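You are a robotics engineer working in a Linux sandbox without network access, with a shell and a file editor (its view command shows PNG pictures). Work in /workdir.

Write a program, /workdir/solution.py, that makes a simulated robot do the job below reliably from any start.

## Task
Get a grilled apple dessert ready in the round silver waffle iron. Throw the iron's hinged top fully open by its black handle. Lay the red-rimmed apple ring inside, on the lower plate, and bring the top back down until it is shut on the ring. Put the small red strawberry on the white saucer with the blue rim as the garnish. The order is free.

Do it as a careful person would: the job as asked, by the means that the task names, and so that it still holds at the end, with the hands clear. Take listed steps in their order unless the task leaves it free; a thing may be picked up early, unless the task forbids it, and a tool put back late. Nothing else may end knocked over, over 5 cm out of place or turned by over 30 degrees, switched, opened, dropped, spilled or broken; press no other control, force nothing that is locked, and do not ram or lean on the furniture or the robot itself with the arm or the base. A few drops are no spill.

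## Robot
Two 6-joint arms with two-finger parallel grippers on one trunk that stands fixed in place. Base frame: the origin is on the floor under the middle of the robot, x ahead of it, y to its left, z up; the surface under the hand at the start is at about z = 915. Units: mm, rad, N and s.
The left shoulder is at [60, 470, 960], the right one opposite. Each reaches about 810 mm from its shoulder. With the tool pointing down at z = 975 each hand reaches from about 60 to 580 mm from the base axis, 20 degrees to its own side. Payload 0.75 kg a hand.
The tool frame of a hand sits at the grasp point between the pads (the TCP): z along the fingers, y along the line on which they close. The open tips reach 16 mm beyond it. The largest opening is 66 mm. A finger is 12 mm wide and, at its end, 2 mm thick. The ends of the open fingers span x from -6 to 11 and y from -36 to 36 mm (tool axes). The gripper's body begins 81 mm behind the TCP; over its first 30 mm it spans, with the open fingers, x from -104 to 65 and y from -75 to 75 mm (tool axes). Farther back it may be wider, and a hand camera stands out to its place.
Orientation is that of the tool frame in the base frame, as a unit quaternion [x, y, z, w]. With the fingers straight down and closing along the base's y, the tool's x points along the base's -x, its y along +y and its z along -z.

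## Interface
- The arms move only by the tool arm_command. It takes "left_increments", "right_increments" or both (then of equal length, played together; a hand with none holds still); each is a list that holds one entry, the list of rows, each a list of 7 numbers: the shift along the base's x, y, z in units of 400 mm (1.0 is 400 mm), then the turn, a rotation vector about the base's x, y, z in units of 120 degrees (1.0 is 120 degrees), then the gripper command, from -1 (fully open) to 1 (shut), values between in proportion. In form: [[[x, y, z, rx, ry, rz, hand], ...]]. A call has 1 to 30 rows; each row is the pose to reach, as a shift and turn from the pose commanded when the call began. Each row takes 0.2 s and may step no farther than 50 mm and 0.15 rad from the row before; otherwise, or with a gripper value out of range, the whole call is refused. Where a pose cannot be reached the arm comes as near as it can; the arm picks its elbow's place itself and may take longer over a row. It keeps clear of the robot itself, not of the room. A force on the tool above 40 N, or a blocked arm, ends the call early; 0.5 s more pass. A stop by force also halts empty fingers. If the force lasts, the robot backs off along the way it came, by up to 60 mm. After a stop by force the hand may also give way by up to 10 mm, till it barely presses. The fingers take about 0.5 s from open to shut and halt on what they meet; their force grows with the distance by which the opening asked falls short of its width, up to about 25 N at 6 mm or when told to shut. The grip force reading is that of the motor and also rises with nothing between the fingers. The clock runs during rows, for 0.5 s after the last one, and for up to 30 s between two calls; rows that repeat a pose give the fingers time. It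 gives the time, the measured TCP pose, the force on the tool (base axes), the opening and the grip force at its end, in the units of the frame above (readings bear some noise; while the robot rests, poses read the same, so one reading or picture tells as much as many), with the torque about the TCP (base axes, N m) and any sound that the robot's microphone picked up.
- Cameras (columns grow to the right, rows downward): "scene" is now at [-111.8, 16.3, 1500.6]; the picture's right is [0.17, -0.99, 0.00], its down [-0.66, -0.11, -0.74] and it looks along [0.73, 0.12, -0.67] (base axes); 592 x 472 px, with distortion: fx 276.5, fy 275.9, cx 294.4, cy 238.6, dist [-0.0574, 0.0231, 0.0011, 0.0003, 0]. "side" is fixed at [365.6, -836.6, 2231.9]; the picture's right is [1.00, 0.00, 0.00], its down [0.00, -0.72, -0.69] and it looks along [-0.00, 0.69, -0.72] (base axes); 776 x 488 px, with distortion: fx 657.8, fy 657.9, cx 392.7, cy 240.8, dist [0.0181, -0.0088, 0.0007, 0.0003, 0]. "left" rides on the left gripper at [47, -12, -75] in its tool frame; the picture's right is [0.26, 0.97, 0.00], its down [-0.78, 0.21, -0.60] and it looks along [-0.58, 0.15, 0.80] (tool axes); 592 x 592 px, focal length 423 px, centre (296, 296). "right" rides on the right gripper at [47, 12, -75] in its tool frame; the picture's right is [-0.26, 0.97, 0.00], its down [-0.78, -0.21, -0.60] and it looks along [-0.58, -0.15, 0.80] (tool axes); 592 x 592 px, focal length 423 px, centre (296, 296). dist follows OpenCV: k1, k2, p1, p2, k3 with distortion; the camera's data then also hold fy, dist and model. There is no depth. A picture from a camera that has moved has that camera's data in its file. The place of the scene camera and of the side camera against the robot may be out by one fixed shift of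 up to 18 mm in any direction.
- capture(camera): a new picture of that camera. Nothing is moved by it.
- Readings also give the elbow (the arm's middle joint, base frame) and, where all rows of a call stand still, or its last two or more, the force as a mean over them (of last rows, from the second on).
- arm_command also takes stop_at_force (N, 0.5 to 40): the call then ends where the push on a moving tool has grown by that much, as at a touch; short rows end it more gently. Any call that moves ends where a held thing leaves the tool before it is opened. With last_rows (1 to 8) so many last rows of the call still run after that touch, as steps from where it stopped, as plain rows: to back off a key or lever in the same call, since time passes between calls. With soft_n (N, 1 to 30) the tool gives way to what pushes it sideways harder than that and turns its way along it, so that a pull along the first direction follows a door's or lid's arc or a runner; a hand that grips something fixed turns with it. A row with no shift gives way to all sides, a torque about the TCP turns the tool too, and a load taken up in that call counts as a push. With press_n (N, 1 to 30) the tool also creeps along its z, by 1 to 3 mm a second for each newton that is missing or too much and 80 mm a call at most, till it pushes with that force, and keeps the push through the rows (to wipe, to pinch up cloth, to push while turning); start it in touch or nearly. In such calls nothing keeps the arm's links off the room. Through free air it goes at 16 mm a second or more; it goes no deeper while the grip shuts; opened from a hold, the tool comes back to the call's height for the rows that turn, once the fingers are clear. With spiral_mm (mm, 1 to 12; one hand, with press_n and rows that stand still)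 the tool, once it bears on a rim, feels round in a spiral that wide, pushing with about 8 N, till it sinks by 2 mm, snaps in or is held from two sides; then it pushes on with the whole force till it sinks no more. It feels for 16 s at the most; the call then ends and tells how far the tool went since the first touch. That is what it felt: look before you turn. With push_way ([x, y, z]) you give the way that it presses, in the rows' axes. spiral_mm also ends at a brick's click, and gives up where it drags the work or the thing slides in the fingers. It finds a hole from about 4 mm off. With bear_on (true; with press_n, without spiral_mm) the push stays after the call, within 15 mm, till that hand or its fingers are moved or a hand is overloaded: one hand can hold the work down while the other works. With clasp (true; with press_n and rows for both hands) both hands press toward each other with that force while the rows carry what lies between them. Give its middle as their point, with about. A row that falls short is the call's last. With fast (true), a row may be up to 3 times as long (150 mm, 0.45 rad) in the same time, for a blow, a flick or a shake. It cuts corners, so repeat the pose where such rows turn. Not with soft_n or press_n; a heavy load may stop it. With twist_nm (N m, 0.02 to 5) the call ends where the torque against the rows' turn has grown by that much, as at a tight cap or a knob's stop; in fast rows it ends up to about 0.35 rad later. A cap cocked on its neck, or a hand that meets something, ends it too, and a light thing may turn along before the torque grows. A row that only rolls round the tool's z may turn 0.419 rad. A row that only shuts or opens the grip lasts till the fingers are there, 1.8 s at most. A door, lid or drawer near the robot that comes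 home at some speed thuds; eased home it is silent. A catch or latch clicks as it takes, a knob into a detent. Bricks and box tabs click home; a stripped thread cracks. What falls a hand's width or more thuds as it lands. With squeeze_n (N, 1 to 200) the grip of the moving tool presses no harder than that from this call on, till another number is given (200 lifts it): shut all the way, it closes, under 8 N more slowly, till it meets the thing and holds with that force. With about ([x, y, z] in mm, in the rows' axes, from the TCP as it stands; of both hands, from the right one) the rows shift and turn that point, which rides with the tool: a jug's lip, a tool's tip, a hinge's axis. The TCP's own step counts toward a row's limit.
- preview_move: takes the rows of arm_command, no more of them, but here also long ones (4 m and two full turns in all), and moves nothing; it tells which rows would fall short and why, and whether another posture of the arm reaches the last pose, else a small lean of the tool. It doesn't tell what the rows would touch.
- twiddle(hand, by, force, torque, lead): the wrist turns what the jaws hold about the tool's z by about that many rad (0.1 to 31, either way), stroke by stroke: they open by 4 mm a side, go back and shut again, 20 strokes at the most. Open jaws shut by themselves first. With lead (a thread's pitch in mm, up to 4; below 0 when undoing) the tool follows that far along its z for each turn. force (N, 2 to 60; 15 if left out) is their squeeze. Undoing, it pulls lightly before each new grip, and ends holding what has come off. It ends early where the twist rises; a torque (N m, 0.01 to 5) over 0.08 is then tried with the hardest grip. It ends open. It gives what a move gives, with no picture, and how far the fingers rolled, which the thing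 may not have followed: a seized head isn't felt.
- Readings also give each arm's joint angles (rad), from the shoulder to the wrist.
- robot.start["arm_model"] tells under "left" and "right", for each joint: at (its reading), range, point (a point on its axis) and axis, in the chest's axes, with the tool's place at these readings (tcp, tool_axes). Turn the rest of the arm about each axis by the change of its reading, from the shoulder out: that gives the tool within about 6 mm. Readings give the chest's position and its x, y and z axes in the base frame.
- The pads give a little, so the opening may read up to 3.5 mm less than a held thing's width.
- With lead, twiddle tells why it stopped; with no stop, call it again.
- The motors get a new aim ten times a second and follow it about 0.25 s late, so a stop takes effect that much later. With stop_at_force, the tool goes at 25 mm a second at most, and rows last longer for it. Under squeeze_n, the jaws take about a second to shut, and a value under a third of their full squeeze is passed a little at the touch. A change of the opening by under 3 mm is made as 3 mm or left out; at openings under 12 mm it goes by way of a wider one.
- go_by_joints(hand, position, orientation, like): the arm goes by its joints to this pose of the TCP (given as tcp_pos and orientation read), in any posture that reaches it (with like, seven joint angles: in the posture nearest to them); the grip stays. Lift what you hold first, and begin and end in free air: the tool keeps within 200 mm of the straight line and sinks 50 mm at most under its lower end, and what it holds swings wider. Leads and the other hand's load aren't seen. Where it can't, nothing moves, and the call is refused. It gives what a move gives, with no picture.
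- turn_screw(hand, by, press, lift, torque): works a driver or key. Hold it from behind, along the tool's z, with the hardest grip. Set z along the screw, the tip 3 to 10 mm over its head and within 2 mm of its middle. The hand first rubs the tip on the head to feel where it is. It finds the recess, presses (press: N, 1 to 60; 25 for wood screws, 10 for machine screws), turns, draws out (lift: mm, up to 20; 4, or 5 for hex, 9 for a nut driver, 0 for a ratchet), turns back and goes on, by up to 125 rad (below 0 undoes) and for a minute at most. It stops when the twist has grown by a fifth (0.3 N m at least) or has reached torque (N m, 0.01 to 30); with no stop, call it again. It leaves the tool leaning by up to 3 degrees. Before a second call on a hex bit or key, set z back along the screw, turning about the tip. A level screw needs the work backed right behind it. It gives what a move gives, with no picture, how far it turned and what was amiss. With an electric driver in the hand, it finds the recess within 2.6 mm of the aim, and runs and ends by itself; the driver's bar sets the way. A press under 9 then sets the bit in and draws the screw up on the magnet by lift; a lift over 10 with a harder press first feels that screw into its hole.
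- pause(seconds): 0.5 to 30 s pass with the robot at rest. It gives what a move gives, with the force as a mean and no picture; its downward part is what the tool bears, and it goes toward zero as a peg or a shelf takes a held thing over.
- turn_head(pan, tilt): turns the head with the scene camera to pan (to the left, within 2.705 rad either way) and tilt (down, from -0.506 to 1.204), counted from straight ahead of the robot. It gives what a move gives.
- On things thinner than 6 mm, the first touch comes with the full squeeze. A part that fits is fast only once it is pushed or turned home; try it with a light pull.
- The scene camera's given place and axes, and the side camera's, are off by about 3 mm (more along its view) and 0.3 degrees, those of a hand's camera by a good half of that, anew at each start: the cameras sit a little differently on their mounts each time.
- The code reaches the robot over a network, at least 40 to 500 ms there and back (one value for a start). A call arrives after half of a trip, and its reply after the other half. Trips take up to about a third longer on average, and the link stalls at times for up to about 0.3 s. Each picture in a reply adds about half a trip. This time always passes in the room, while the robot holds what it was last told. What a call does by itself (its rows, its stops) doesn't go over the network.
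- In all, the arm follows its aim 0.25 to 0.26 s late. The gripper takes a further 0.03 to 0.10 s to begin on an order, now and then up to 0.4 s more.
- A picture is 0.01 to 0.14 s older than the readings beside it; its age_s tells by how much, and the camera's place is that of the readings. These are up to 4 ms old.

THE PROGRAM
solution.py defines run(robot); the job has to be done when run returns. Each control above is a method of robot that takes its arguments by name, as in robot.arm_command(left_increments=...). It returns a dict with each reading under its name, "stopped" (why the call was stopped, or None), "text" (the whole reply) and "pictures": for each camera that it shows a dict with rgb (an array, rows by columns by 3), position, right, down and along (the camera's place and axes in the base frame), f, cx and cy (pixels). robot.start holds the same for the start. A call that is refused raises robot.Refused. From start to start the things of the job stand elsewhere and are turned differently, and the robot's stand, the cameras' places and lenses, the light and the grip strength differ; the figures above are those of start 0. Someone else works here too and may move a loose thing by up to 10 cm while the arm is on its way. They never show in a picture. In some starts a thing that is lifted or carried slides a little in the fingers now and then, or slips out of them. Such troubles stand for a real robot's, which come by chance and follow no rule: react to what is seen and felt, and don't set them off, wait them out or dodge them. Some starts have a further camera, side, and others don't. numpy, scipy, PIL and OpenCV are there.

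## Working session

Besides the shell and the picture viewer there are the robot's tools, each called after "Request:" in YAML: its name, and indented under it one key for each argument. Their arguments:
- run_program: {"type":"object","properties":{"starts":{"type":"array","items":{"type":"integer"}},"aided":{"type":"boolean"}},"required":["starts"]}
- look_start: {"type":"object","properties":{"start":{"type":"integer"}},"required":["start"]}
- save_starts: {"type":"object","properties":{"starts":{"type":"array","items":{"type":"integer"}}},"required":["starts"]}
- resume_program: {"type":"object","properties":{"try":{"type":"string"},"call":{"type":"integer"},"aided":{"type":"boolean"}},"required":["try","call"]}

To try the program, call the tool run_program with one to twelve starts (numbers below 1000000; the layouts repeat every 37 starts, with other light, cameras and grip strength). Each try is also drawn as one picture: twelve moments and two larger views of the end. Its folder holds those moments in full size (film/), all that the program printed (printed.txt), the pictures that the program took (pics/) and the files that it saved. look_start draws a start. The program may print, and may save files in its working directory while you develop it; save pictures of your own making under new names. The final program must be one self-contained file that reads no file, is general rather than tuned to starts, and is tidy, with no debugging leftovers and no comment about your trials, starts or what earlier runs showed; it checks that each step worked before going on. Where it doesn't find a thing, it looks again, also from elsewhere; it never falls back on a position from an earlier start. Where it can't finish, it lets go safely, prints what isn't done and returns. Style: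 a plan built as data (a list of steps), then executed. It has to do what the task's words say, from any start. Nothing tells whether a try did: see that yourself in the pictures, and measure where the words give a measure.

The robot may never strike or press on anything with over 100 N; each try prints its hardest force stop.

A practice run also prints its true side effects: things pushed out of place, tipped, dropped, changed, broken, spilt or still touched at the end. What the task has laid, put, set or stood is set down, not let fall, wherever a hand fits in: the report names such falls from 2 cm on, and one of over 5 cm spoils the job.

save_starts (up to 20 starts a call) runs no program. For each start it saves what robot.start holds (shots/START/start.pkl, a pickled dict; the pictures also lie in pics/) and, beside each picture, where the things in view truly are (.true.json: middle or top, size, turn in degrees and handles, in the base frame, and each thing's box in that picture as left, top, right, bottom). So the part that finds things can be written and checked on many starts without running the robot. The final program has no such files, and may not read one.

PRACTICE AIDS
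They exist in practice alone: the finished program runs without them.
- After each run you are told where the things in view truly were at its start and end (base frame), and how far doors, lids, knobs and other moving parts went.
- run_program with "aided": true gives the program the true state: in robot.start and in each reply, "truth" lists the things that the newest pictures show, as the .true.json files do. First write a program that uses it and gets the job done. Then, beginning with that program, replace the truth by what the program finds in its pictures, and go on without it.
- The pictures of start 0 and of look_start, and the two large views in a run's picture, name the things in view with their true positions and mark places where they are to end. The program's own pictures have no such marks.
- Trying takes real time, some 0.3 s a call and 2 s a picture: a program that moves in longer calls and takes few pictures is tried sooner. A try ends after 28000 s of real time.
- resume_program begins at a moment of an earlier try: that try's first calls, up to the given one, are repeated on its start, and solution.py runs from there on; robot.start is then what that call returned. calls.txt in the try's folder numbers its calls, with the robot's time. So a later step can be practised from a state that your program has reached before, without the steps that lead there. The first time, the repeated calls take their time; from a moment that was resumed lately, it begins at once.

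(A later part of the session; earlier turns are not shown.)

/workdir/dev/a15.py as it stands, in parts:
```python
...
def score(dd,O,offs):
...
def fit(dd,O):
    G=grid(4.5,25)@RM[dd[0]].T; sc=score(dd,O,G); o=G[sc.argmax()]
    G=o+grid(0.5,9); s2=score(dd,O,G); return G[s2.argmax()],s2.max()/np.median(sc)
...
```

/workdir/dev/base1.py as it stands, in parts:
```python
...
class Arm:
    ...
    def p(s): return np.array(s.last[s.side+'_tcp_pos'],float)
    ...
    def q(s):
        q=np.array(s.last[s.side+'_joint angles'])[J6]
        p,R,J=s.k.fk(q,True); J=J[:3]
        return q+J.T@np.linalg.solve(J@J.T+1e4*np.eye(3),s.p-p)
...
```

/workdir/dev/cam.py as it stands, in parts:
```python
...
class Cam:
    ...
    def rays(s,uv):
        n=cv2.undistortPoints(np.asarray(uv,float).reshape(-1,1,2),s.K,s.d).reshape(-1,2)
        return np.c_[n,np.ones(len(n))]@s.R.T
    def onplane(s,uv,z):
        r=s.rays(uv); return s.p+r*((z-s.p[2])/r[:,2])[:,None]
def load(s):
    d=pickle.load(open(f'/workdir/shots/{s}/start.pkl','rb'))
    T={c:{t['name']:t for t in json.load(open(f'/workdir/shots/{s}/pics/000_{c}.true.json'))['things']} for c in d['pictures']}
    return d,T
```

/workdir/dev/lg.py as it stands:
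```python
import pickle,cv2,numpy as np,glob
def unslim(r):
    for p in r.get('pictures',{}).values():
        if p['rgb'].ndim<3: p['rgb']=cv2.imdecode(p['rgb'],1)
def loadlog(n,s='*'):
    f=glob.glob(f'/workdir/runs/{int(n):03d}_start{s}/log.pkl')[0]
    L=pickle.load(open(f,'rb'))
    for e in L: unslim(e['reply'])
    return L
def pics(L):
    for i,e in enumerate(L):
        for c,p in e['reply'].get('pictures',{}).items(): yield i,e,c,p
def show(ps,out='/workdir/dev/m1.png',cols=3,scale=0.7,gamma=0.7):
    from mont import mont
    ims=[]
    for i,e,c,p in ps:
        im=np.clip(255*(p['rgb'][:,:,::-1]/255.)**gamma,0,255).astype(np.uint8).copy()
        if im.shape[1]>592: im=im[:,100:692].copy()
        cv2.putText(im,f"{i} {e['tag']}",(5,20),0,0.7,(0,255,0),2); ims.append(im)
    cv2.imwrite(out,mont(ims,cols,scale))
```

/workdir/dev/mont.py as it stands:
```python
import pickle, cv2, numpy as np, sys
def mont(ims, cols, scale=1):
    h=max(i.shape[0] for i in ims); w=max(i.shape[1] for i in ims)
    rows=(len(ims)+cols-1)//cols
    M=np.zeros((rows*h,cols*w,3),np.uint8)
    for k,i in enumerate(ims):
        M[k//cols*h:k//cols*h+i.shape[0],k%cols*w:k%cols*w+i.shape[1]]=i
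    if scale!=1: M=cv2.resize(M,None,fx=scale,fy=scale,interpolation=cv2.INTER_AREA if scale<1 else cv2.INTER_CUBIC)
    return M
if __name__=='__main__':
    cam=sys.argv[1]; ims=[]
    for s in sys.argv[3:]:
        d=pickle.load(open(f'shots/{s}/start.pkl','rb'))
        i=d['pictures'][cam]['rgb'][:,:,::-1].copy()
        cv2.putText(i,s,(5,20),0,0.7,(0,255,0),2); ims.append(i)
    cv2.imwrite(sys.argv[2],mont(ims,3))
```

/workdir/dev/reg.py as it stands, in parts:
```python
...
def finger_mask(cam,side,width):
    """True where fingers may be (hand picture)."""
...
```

View /workdir/dev/m1.png

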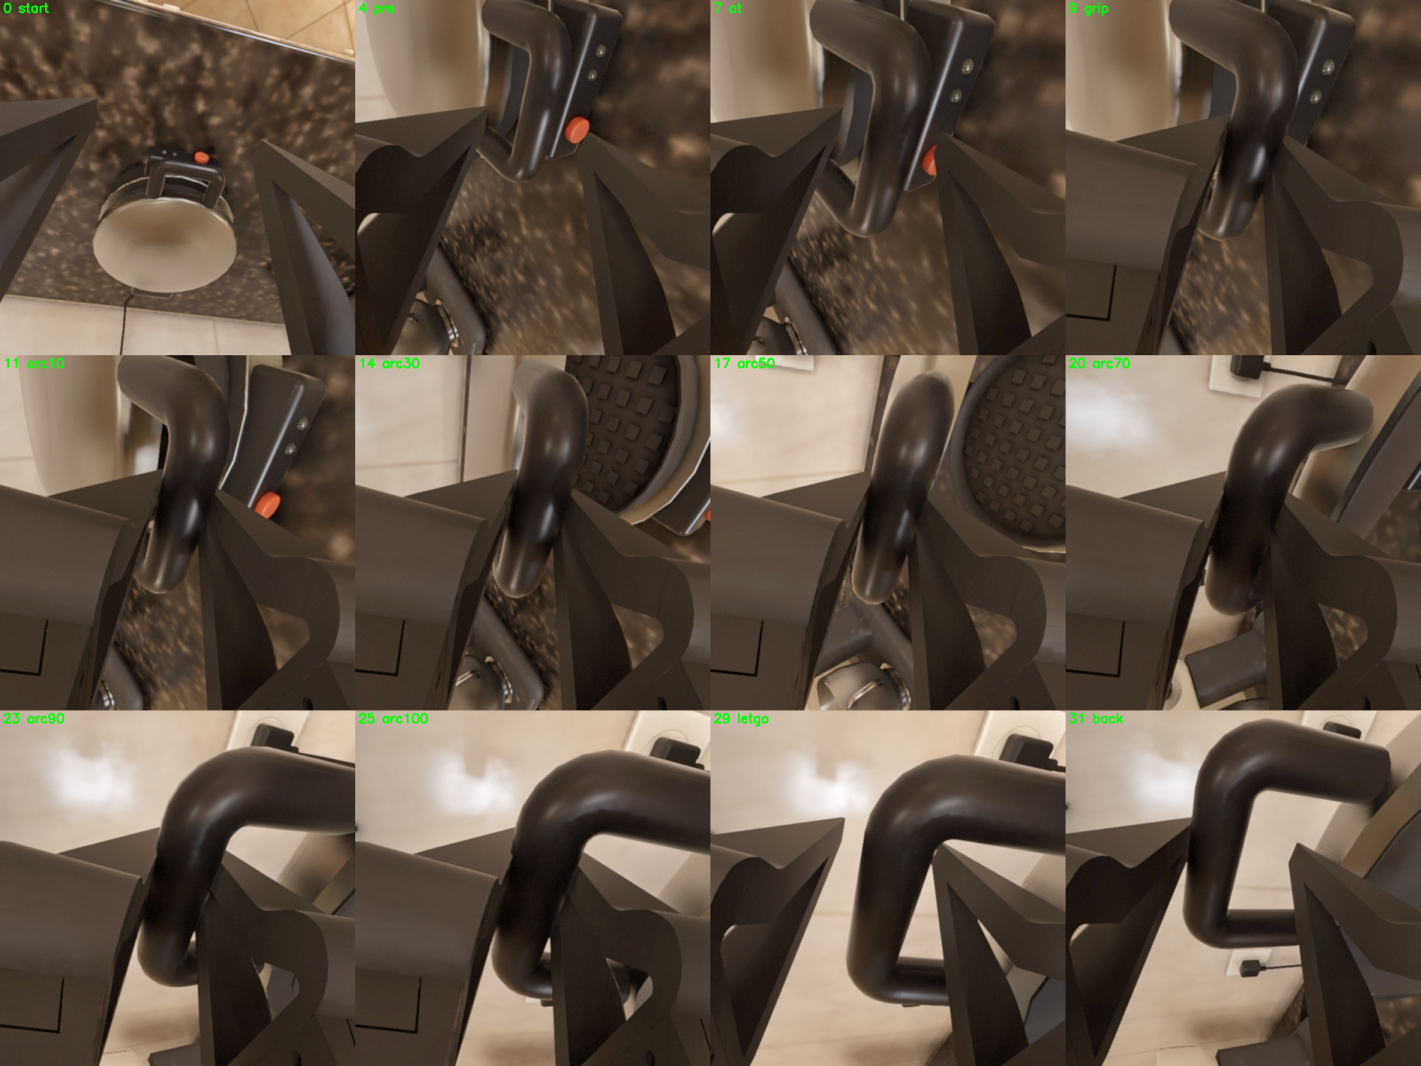

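View /workdir/dev/m2.png

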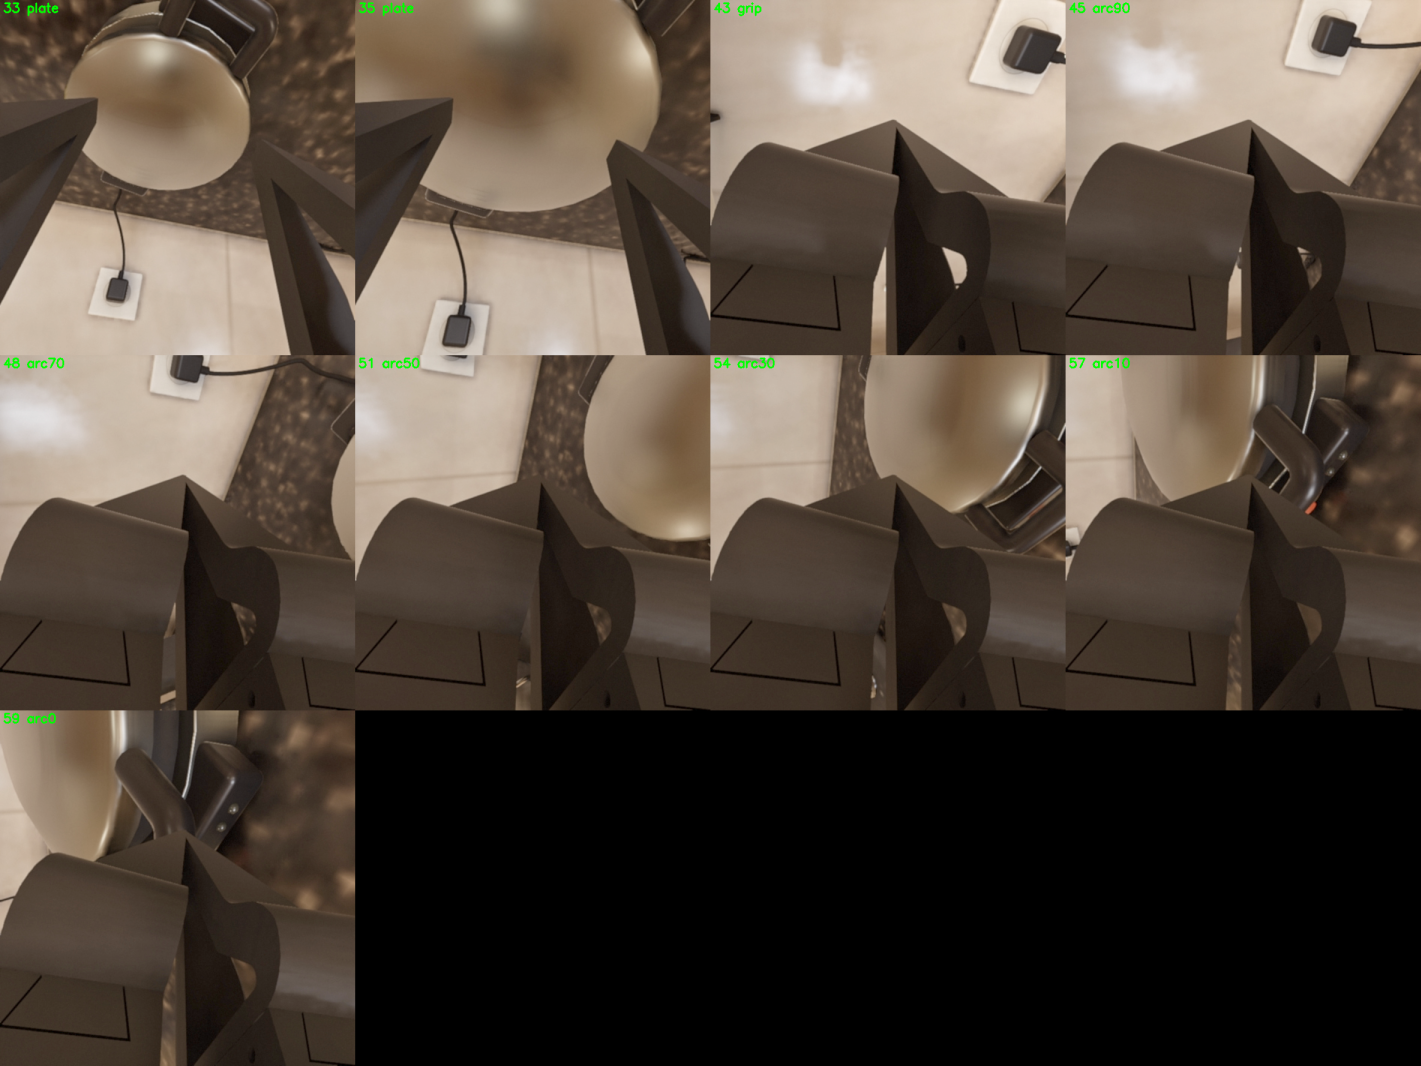

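```bash
cd /workdir/dev; cat > a16.py <<'E'
from cam import *
for s in range(37):
    d,T=load(s); A={}
    for c in T: A.update(T[c])
    g=lambda n: np.array(A[n]['centre'][:2])
    D=lambda p:(int(np.hypot(*(p-[60,470]))),int(np.hypot(*(p-[60,-470]))))
    r,b,c,i=g('apple ring'),g('hulled strawberry'),g('china saucer'),g('waffle iron')
    oth=[(n,np.array(t['centre'][:2])) for n,t in A.items() if n in('corn cup',)]
    N=lambda a,b:int(np.linalg.norm(a-b))
    print(s,'I',i.astype(int),'R',r.astype(int),D(r),'B',b.astype(int),D(b),'S',c.astype(int),D(c),'| r-i',N(r,i),'r-b',N(r,b),'r-s',N(r,c),'b-s',N(b,c),'b-i',N(b,i),'mug',[min(N(o,r),N(o,b)) for n,o in oth],[N(o,c) for n,o in oth])
E
python3 a16.py; python3 -c "
from lg import *
L=loadlog(3)
ps=list(pics(L))
print([(i,e['tag'],c) for i,e,c,p in ps])
"
```

```text
0 I [553 510] R [453 296] (429, 860) B [341 114] (453, 648) S [342 -52] (593, 504) | r-i 236 r-b 213 r-s 365 b-s 166 b-i 449 mug [431] [309]
1 I [553 310] R [322 144] (418, 667) B [396 -15] (590, 565) S [ 343 -324] (842, 318) | r-i 284 r-b 175 r-s 468 b-s 313 b-i 360 mug [466] [270]
2 I [553 310] R [465   7] (615, 625) B [332 -34] (572, 513) S [ 460 -204] (783, 480) | r-i 315 r-b 139 r-s 211 b-s 212 b-i 408 mug [464] [268]
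3 I [553 610] R [474 285] (453, 861) B [283 144] (394, 653) S [460  86] (554, 684) | r-i 334 r-b 237 r-s 199 b-s 186 b-i 538 mug [] []
4 I [603 360] R [391 211] (420, 757) B [421 -53] (635, 551) S [ 477 -266] (845, 464) | r-i 259 r-b 265 r-s 484 b-s 220 b-i 451 mug [401] [203]
5 I [553 210] R [416 -12] (599, 580) B [ 435 -158] (731, 487) S [ 357 -331] (854, 327) | r-i 260 r-b 147 r-s 324 b-s 189 b-i 386 mug [412] [311]
6 I [553 260] R [420  45] (556, 628) B [ 502 -151] (762, 545) S [ 326 -213] (732, 369) | r-i 252 r-b 212 r-s 274 b-s 186 b-i 414 mug [350] [381]
7 I [603 360] R [491  69] (588, 690) B [356  90] (481, 633) S [ 418 -288] (838, 401) | r-i 311 r-b 136 r-s 364 b-s 383 b-i 365 mug [482] [242]
8 I [553 310] R [464 117] (536, 712) B [ 324 -212] (731, 369) S [ 498 -144] (754, 546) | r-i 212 r-b 357 r-s 263 b-s 186 b-i 570 mug [348] [310]
9 I [553 260] R [447  89] (543, 679) B [492 -48] (674, 603) S [ 437 -241] (804, 441) | r-i 201 r-b 144 r-s 330 b-s 200 b-i 313 mug [453] [291]
10 I [553 260] R [ 439 -109] (692, 523) B [ 321 -184] (704, 387) S [ 388 -381] (912, 339) | r-i 386 r-b 139 r-s 276 b-s 208 b-i 500 mug [406] [227]
11 I [553 310] R [349 128] (447, 664) B [ 367 -130] (673, 458) S [ 469 -273] (848, 453) | r-i 273 r-b 258 r-s 418 b-s 175 b-i 477 mug [380] [205]
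12 I [553 310] R [482  20] (616, 646) B [355 -74] (618, 493) S [ 396 -303] (842, 375) | r-i 298 r-b 158 r-s 334 b-s 232 b-i 432 mug [434] [235]
13 I [553 310] R [308 -35] (562, 500) B [424 -24] (613, 575) S [ 425 -287] (840, 408) | r-i 423 r-b 116 r-s 277 b-s 263 b-i 358 mug [447] [223]
14 I [553 310] R [364  11] (550, 569) B [488 -29] (657, 614) S [ 362 -186] (722, 414) | r-i 353 r-b 130 r-s 197 b-s 201 b-i 345 mug [423] [340]
15 I [553 210] R [308 -96] (617, 448) B [ 392 -152] (705, 459) S [ 461 -359] (920, 416) | r-i 391 r-b 100 r-s 304 b-s 218 b-i 396 mug [435] [221]
16 I [553 360] R [313 222] (354, 736) B [306  50] (486, 575) S [ 404 -297] (840, 385) | r-i 276 r-b 172 r-s 526 b-s 360 b-i 396 mug [522] [205]
17 I [553 410] R [366 190] (414, 727) B [447  42] (577, 641) S [ 385 -170] (717, 442) | r-i 288 r-b 168 r-s 360 b-s 220 b-i 382 mug [407] [264]
18 I [603 360] R [410 175] (457, 733) B [382 -28] (593, 546) S [ 527 -152] (777, 564) | r-i 267 r-b 204 r-s 347 b-s 190 b-i 446 mug [443] [263]
19 I [553 260] R [ 453 -134] (720, 517) B [387 -48] (612, 533) S [ 363 -311] (837, 342) | r-i 406 r-b 108 r-s 198 b-s 264 b-i 349 mug [381] [287]
20 I [553 410] R [320 187] (384, 706) B [460  64] (569, 667) S [436 -74] (661, 546) | r-i 322 r-b 186 r-s 285 b-s 140 b-i 358 mug [424] [306]
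21 I [603 460] R [376 194] (419, 735) B [389  57] (528, 621) S [537 -83] (730, 614) | r-i 349 r-b 137 r-s 320 b-s 203 b-i 456 mug [427] [230]
22 I [553 210] R [411  49] (548, 626) B [ 337 -156] (684, 418) S [ 409 -367] (906, 363) | r-i 214 r-b 217 r-s 416 b-s 222 b-i 424 mug [459] [248]
23 I [553 310] R [416  77] (530, 652) B [465 -90] (691, 555) S [ 353 -288] (812, 344) | r-i 270 r-b 174 r-s 370 b-s 227 b-i 409 mug [371] [279]
24 I [553 310] R [503  95] (580, 717) B [416  33] (563, 616) S [ 476 -145] (742, 527) | r-i 220 r-b 106 r-s 241 b-s 187 b-i 309 mug [503] [316]
25 I [553 410] R [441 126] (513, 707) B [317 145] (414, 666) S [ 434 -151] (724, 491) | r-i 305 r-b 125 r-s 277 b-s 318 b-i 354 mug [489] [243]
26 I [603 360] R [366 143] (447, 685) B [523  24] (642, 677) S [ 470 -163] (754, 512) | r-i 321 r-b 197 r-s 323 b-s 194 b-i 345 mug [430] [282]
27 I [553 310] R [302  39] (494, 563) B [ 396 -107] (667, 494) S [ 405 -301] (844, 384) | r-i 369 r-b 173 r-s 355 b-s 194 b-i 445 mug [384] [229]
28 I [553 310] R [367  75] (500, 625) B [474 -94] (699, 559) S [ 389 -277] (816, 381) | r-i 299 r-b 200 r-s 352 b-s 201 b-i 411 mug [364] [257]
29 I [553 310] R [341 184] (400, 711) B [472 -87] (692, 562) S [ 377 -352] (881, 338) | r-i 246 r-b 301 r-s 537 b-s 281 b-i 405 mug [372] [228]
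30 I [553 210] R [356 -52] (600, 512) B [ 450 -185] (762, 483) S [ 456 -311] (875, 426) | r-i 327 r-b 162 r-s 277 b-s 126 b-i 408 mug [381] [264]
31 I [603 360] R [535 149] (573, 780) B [351 -25] (574, 531) S [ 420 -204] (764, 447) | r-i 221 r-b 253 r-s 371 b-s 191 b-i 460 mug [464] [286]
32 I [553 260] R [358 138] (446, 677) B [ 504 -136] (751, 555) S [ 329 -252] (770, 346) | r-i 230 r-b 310 r-s 391 b-s 209 b-i 399 mug [364] [351]
33 I [553 310] R [311  40] (497, 568) B [485 -64] (682, 587) S [ 428 -249] (807, 429) | r-i 362 r-b 202 r-s 311 b-s 193 b-i 380 mug [390] [249]
34 I [553 310] R [425  33] (569, 621) B [351  -9] (560, 545) S [ 380 -332] (863, 348) | r-i 305 r-b 85 r-s 367 b-s 324 b-i 377 mug [492] [233]
35 I [603 360] R [558 152] (590, 796) B [359  74] (496, 620) S [484 -53] (673, 594) | r-i 212 r-b 213 r-s 217 b-s 178 b-i 375 mug [541] [371]
36 I [553 310] R [339  32] (519, 574) B [ 475 -130] (729, 536) S [ 441 -272] (834, 429) | r-i 350 r-b 211 r-s 320 b-s 146 b-i 446 mug [330] [223]
[(0, 'start', 'scene'), (0, 'start', 'right'), (0, 'start', 'left'), (0, 'start', 'side'), (2, 'h200', 'left'), (4, 'h120', 'left'), (6, 'h70', 'left'), (8, 'h50', 'left'), (41, 'h50b', 'left'), (43, 'y+', 'left'), (45, 'y0', 'left'), (47, 'y-', 'left'), (49, 'y0', 'left'), (51, 'shut', 'left'), (53, 'up', 'left'), (55, 'roll0', 'left'), (57, 'pre120', 'left'), (59, 'pre60', 'left'), (60, 'pre60', 'side'), (63, 'roll0', 'left'), (65, 'pre120', 'left'), (67, 'pre60', 'left'), (68, 'pre60', 'side')]
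```

```bash
cd /workdir/dev; python3 -c "
from lg import *
L=loadlog(3)
ps=list(pics(L))
sel=[p for p in ps if p[0] in (2,4,6,8,51,53)]
for n,s in ((6,4),):
    L=loadlog(n,s); q=[p for p in pics(L) if p[1]['tag']=='tour']; print(len(q))
    sel+=[q[i] for i in (1,2,3,7,13,14)]
show(sel,cols=4,scale=0.6,gamma=1)
"
```

```text
19
```

View /workdir/dev/m1.png

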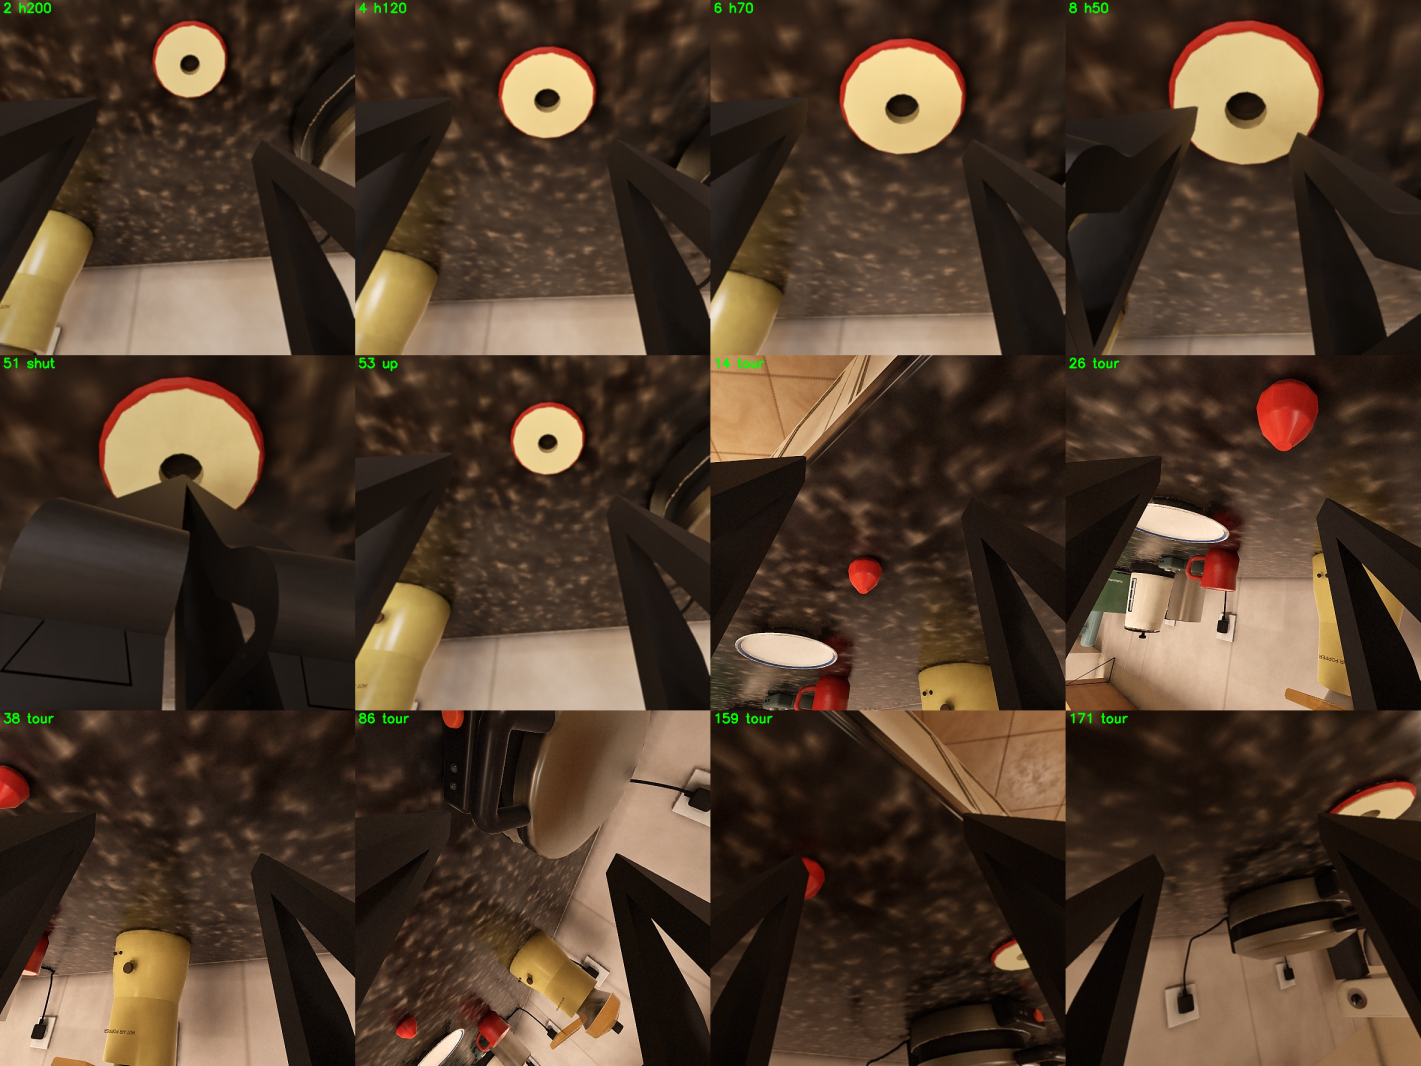

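```bash
cd /workdir/dev; for f in a10 a11 a12 a13; do echo "## $f"; cat $f.py; done | head -110
```

```text
## a10
from lg import *
from kin import *
np.set_printoptions(precision=1,suppress=True,linewidth=200)
def levers(q):
    a=q[1]+0.196; b=a+q[2]-0.195   # angles from vertical
    return a,b
rows=[]
for s in (4,13):
    L=loadlog(6,s)
    for sd in ('left','right'):
        K=Kin(L[0]['reply'],sd); E=[e for e in L if e.get('side')==sd and 'poses' in e]
        p0,R0=K.fk(K.q0); Rn=np.diag([-1.,1,-1]); dR=Rn.T@R0; dp=p0-[300,470 if sd=='left' else -470,1160]
        qp=K.q0.copy(); S=np.zeros(6); b=np.array([4,20,14,3,7,5])/1000
        for e in E:
            for p,R in e['poses']:
                qc,_=K.ik(p+dp,R@dR,qp); S=np.clip(S+(qc-qp)/b,-1,1); qp=qc
            q=np.array(e['reply'][sd+'_joint angles'])[J6]
            pp,RR,J=K.fk(q,True); a,bb=levers(q)
            # gravity levers: tool's, forearm's, upper arm's
            z=RR[:,2]; t=-np.cross(J[3:].T,z)[:,2]
            rows.append((s,sd,e['tag'],(q-qc)*1000,S.copy(),np.sin(a),np.sin(bb),t,-J[2]))
for key in [None,(4,'left'),(4,'right'),(13,'left'),(13,'right')]:
  R_=[r for r in rows if (key is None or r[:2]==key) and r[2]!='big']
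  o=[]
  for j in range(6):
    y=np.array([r[3][j] for r in R_]); S=np.array([r[4][j] for r in R_]); lev=np.array([r[8][j] for r in R_])/500
    A=np.c_[np.ones_like(y),lev,-S,-S*abs(lev)] if j in(1,2,4) else np.c_[np.ones_like(y),-S]
    x=np.linalg.lstsq(A,y,rcond=None)[0]; o+=[f'j{j}',x,'sd',round((A@x-y).std(),1)]
  print(key,*o)
## a11
import pickle
from kin import *
np.set_printoptions(precision=1,suppress=True,linewidth=200)
D=pickle.load(open('cal.pkl','rb'))
for key in sorted({(d['s'],d['side']) for d in D}):
    G=[d for d in D if (d['s'],d['side'])==key]
    if len(G)<4: continue
    A=[];y=[]
    for d in G:
        p,R,J=d['K'].fk(d['q'],True); A.append(J[3:]); y.append(np.radians(d['E']))
    x=np.linalg.lstsq(np.vstack(A+[0.02*np.eye(6)]),np.r_[np.concatenate(y),np.zeros(6)],rcond=None)[0]
    print(key,'rot-only offsets',np.degrees(x))
    for d in G:
        p,R,J=d['K'].fk(d['q'],True)
        print('  ',np.array(d['tcp']).round(),d['n'],'E',d['E'],'Etool',R.T@d['E'],'d',d['d'],'dtool',R.T@d['d'],'res',d['E']-np.degrees(J[3:]@x))
## a12
import pickle
from gt import *
from lg import *
from kin import *
from scipy.optimize import least_squares
np.set_printoptions(precision=1,suppress=True,linewidth=200)
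D=pickle.load(open('cal.pkl','rb'))
if not any(d['s']==4 for d in D):
    L=loadlog(6,4); ic=[603,360]
    for i,e,c,p in pics(L):
        if c not in('left','right'): continue
        pv=e.get('prev',e['reply'])
        r,k,er=gt(p,c,66,ic)
        if r is None or k<60 or er>0.8: continue
        E,d=toolerr(p,r,pv[c+'_tcp_pos'])
        D.append(dict(s=4,side=c,q=np.array(pv[c+'_joint angles'])[J6],E=E,d=d,n=k,K=Kin(L[0]['reply'],c),tcp=pv[c+'_tcp_pos']))
    pickle.dump(D,open('cal.pkl','wb'))
for key in sorted({(d['s'],d['side']) for d in D}):
    G=[d for d in D if (d['s'],d['side'])==key]
    if len(G)<4: continue
    for name,use in (('joint',[]),('joint+base',[0]),('joint+tool',[1]),('joint+both',[0,1])):
        def f(x):
            o=[]
            for d in G:
                p,R=d['K'].fk(d['q']); p2,R2=d['K'].fk(d['q']+np.radians(x[:6]))
                if 0 in use: p2=p2+x[6:9]
                if 1 in use: p2=p2+R2@x[9:12]
                o+=[(np.degrees(Rot.from_matrix(R2@R.T).as_rotvec())-d['E'])*5,p2-p-d['d']]
            return np.r_[np.concatenate(o),x[:6]/3,x[6:]/30]
        r=least_squares(f,np.zeros(12)); e=r.fun[:-12].reshape(-1,6)
        print(key,name,r.x,'rot rms',(e[:,:3]/5).std().round(2),'pos rms',np.sqrt((e[:,3:]**2).mean(0)))
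## a13
from gt import *
from lg import *
from mont import mont
from kin import *
fs=[]
for s in range(40):
    d,T=load(s); fs.append([d['pictures'][c]['f'] for c in('left','right')]+[d['pictures']['left']['cx'],d['pictures']['left']['cy'],len(d['pictures']['left'].get('dist',[]))])
print(np.min(fs,0),np.max(fs,0))
L=pickle.load(open('../runs/003_start0/log.pkl','rb'))
E=[e for e in L[1:] if e['tag'] in('roll0','h50','shut') and 'prev' in e]
L4=loadlog(4); E=[E[2],E[0],E[1],L4[29]]
ims=[]
for e in E:
    c=Cam(e['reply']['pictures']['left']); pv=e['prev']; w=pv['left_width']
    R=Rot.from_quat(pv['left_orientation']).as_matrix(); p=np.array(pv['left_tcp_pos'])
    print(w,R.T@(c.p-p))
    im=np.clip(255*(c.rgb[:,:,::-1]/255.)**0.5,0,255).astype(np.uint8).copy()
    F=np.array([[-6,0,16],[6,0,16],[6,2,16],[-6,2,16],[-14,0,-45],[14,0,-45],[22,32,-45],[-22,32,-45]],float)
    for sg in(1,-1):
        P=(F+[0,w/2,0])*[1,sg,1]
        uv=c.proj(p+P@R.T)
        for a,b in [(0,1),(1,2),(2,3),(3,0),(0,4),(1,5),(2,6),(3,7),(4,5),(5,6),(6,7),(7,4)]:
            cv2.line(im,tuple(uv[a].round().astype(int)),tuple(uv[b].round().astype(int)),(0,255,0),1)
    ims.append(im)
cv2.imwrite('m1.png',mont(ims,2,1.0))
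```

```bash
cd /workdir/dev; python3 a10.py; sed -i 's/O=np.array(\[\[12.5,10.5,-2\].*/O=np.array([[11.5,12.0,-2],[8.4,0.35,16],[-3.0,0.3,16],[-8.5,1.0,-16.]])/' a15.py
cat > a17.py <<'E'
exec(open('a15.py').read().split("O=np.array")[0])
O=np.array([[11.5,12.0,-2],[8.4,0.35,16],[-3.0,0.3,16],[-8.5,1.0,-16.]])
offs=np.array([fit(dd,O)[0] for dd in D[:30]])
for x in (7,9,11,13):
    row=[]
    for y in np.arange(6,20,1.):
        O2=O.copy(); O2[0,:2]=x,y; row.append(sum(score(dd,O2,o[None])[0] for dd,o in zip(D[:30],offs)))
    print(x,np.array(row).round())
E
python3 a17.py
```

```text
None j0 [0.2 3.1] sd 5.0 j1 [-8.  20.7  6.4 12.1] sd 3.9 j2 [2.6 7.9 6.5 5.6] sd 8.2 j3 [5.2 1.7] sd 13.8 j4 [-7.2 10.9  6.3 -2.9] sd 5.4 j5 [-4.8  4.1] sd 14.6
(4, 'left') j0 [-0.6  2.6] sd 6.0 j1 [-5.1 19.7  8.9 10.9] sd 3.8 j2 [ 8.  -1.9  7.1  6.3] sd 7.9 j3 [10.8  1.6] sd 17.9 j4 [-8.1 19.2  5.3 -1.4] sd 5.5 j5 [-9.7  3.8] sd 19.6
(4, 'right') j0 [1.3 3.9] sd 5.0 j1 [-7.4 17.8  7.9 10. ] sd 3.5 j2 [-38.2  70.9   0.5  14.5] sd 6.9 j3 [0.8 2.6] sd 3.3 j4 [ -3.9 -26.    4.9  10.5] sd 4.5 j5 [0.5 4. ] sd 4.8
(13, 'left') j0 [-0.4  3.4] sd 4.5 j1 [-10.   22.1   3.7  13.4] sd 3.7 j2 [2.6 7.  8.3 0.9] sd 7.1 j3 [5.5 2.1] sd 14.5 j4 [-8.9 22.6  7.1 -6. ] sd 5.2 j5 [-6.4  4.5] sd 14.7
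(13, 'right') j0 [1.4 2.9] sd 2.7 j1 [-7.9 20.   5.6 13.4] sd 2.8 j2 [-31.7  60.5   3.1  12.4] sd 6.1 j3 [-0.6  2.1] sd 2.1 j4 [ -3.7 -14.2   6.4  -4.2] sd 4.1 j5 [0.9 3.6] sd 3.5
7 [764. 801. 830. 797. 817. 809. 811. 829. 849. 793. 756. 746. 734. 720.]
9 [856. 870. 874. 866. 772. 753. 749. 732. 720. 737. 758. 770. 838. 864.]
11 [750. 735. 736. 775. 798. 789. 882. 951. 944. 907. 865. 845. 823. 802.]
13 [965. 937. 894. 876. 846. 818. 794. 776. 759. 744. 736. 731. 720. 714.]
```

```bash
cd /workdir/dev; cat > a18.py <<'E'
from reg import *
np.set_printoptions(precision=2,suppress=True,linewidth=200)
R={}
for s in range(40):
    d,T=load(s)
    for c in ('scene','left','right'):
        cam=Cam(d['pictures'][c]); H,W=cam.rgb.shape[:2]
        uv=np.stack(np.meshgrid(np.arange(0,W,4),np.arange(0,H,4)),-1).reshape(-1,2)
        P=cam.onplane(uv,915); ok=(P[:,0]>330)&(P[:,0]<750)&(abs(P[:,1])<650)&(cam.rays(uv)[:,2]<0)
        if c!='scene': ok&=~finger_mask(cam,c,66)[uv[:,1],uv[:,0]]
        px=cam.rgb[uv[ok,1],uv[ok,0]]
        R.setdefault(c+' counter',[]).append(np.median(px,0))
        if c=='scene':
            for n in ('apple ring','hulled strawberry','china saucer','waffle iron power button','corn cup'):
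                if n not in T[c]: continue
                b=T[c][n]['box']; px=cam.rgb[max(0,b[1]-5):b[3]+5,max(0,b[0]-5):b[2]+5].reshape(-1,3).astype(float)
                if n in('apple ring','china saucer'): k=np.argsort(-px[:,1])[:len(px)//8]
                else: k=np.argsort(-(px[:,0]-px[:,1]))[:max(6,len(px)//25)]
                R.setdefault(n,[]).append(np.median(px[k],0))
for k,v in R.items():
    v=np.array(v); print(k,len(v),v.min(0),np.median(v,0),v.max(0),'R/G',np.percentile(v[:,0]/v[:,1],[0,5,50,100]),'G/B',np.percentile(v[:,1]/v[:,2],[0,50,100]))
d,T=load(0); print({k:v for k,v in d['pictures']['left'].items() if k!='rgb'}); print(d['arm_model']['left'])
E
python3 a18.py
```

```text
Traceback (most recent call last):
  File "/workdir/dev/a18.py", line 16, in <module>
    b=T[c][n]['box']; px=cam.rgb[max(0,b[1]-5):b[3]+5,max(0,b[0]-5):b[2]+5].reshape(-1,3).astype(float)
      ~~~~~~~^^^^^^^
KeyError: 'box'
```

```bash
cd /workdir/dev; sed -i "s/if n not in T\[c\]: continue/if n not in T[c] or 'box' not in T[c][n]: continue/" a18.py; python3 a18.py
```

```text
scene counter 40 [37. 25. 16.] [49.25 35.5  25.  ] [61. 46. 36.] R/G [1.26 1.31 1.41 1.52] G/B [1.28 1.39 1.56]
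apple ring 40 [196. 172. 117.] [230.  207.5 156.5] [255. 248. 192.] R/G [1.03 1.06 1.12 1.17] G/B [1.21 1.35 1.47]
hulled strawberry 40 [183.  46.  32.] [216.  59.  39.] [245.   82.5  60.5] R/G [2.82 3.16 3.6  4.47] G/B [1.31 1.45 1.58]
china saucer 40 [191. 171. 142.] [229.  212.5 188. ] [255. 252. 231.] R/G [1.01 1.03 1.08 1.13] G/B [1.06 1.14 1.21]
waffle iron power button 36 [127.   40.5  22. ] [157.5   52.5   30.75] [188.   73.5  45.5] R/G [2.46 2.56 2.96 3.51] G/B [1.5  1.7  2.02]
corn cup 39 [130.  21.  13.] [165.  30.  21.] [193.  39.  29.] R/G [4.59 4.86 5.47 6.24] G/B [1.25 1.45 1.62]
left counter 40 [36. 25. 17.] [56.5 39.5 28.5] [71. 52. 40.] R/G [1.27 1.29 1.42 1.58] G/B [1.27 1.39 1.52]
right counter 40 [40. 27. 18.] [54. 38. 27.] [65. 48. 36.] R/G [1.29 1.32 1.46 1.63] G/B [1.23 1.37 1.5 ]
{'position': array([ 253.4,  457.3, 1233.6]), 'right': array([-0.26,  0.97,  0.  ]), 'down': array([0.78, 0.21, 0.59]), 'along': array([ 0.57,  0.15, -0.81]), 'f': 422.7, 'cx': 296.0, 'cy': 296.0, 'age_s': 0.041}
{'at': [-0.00087, -0.33702, 0.0, 1.58563, 0.00052, 1.90084, 0.0014], 'range': [[-3.05433, 3.05433], [-1.81514, 1.22173], [0.0, 0.0], [0.03491, 3.10669], [-3.05433, 3.05433], [-1.8326, 2.19911], [-3.05433, 3.05433]], 'point': [[60.0, 470.0, -48.0], [60.0, 470.0, 0.0], [60.0, 470.0, 0.0], [17.0, 470.0, 302.8], [206.7, 470.1, 366.1], [301.6, 470.2, 397.8], [300.8, 470.2, 293.1]], 'axis': [[0.0, 0.0, -1.0], [-0.0009, 1.0, 0.0], [0.0, 0.0, 0.0], [-0.0009, 1.0, 0.0], [-0.9485, -0.0008, -0.3166], [-0.0007, 1.0, -0.0005], [0.0078, 0.0005, 1.0]], 'slides': [False, False, False, False, False, False, False], 'tcp': [300.1, 470.1, 198.1], 'tool_axes': [[-1.0, -0.0029, 0.007], [-0.0029, 1.0, -0.0004], [-0.007, -0.0005, -1.0]]}
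```

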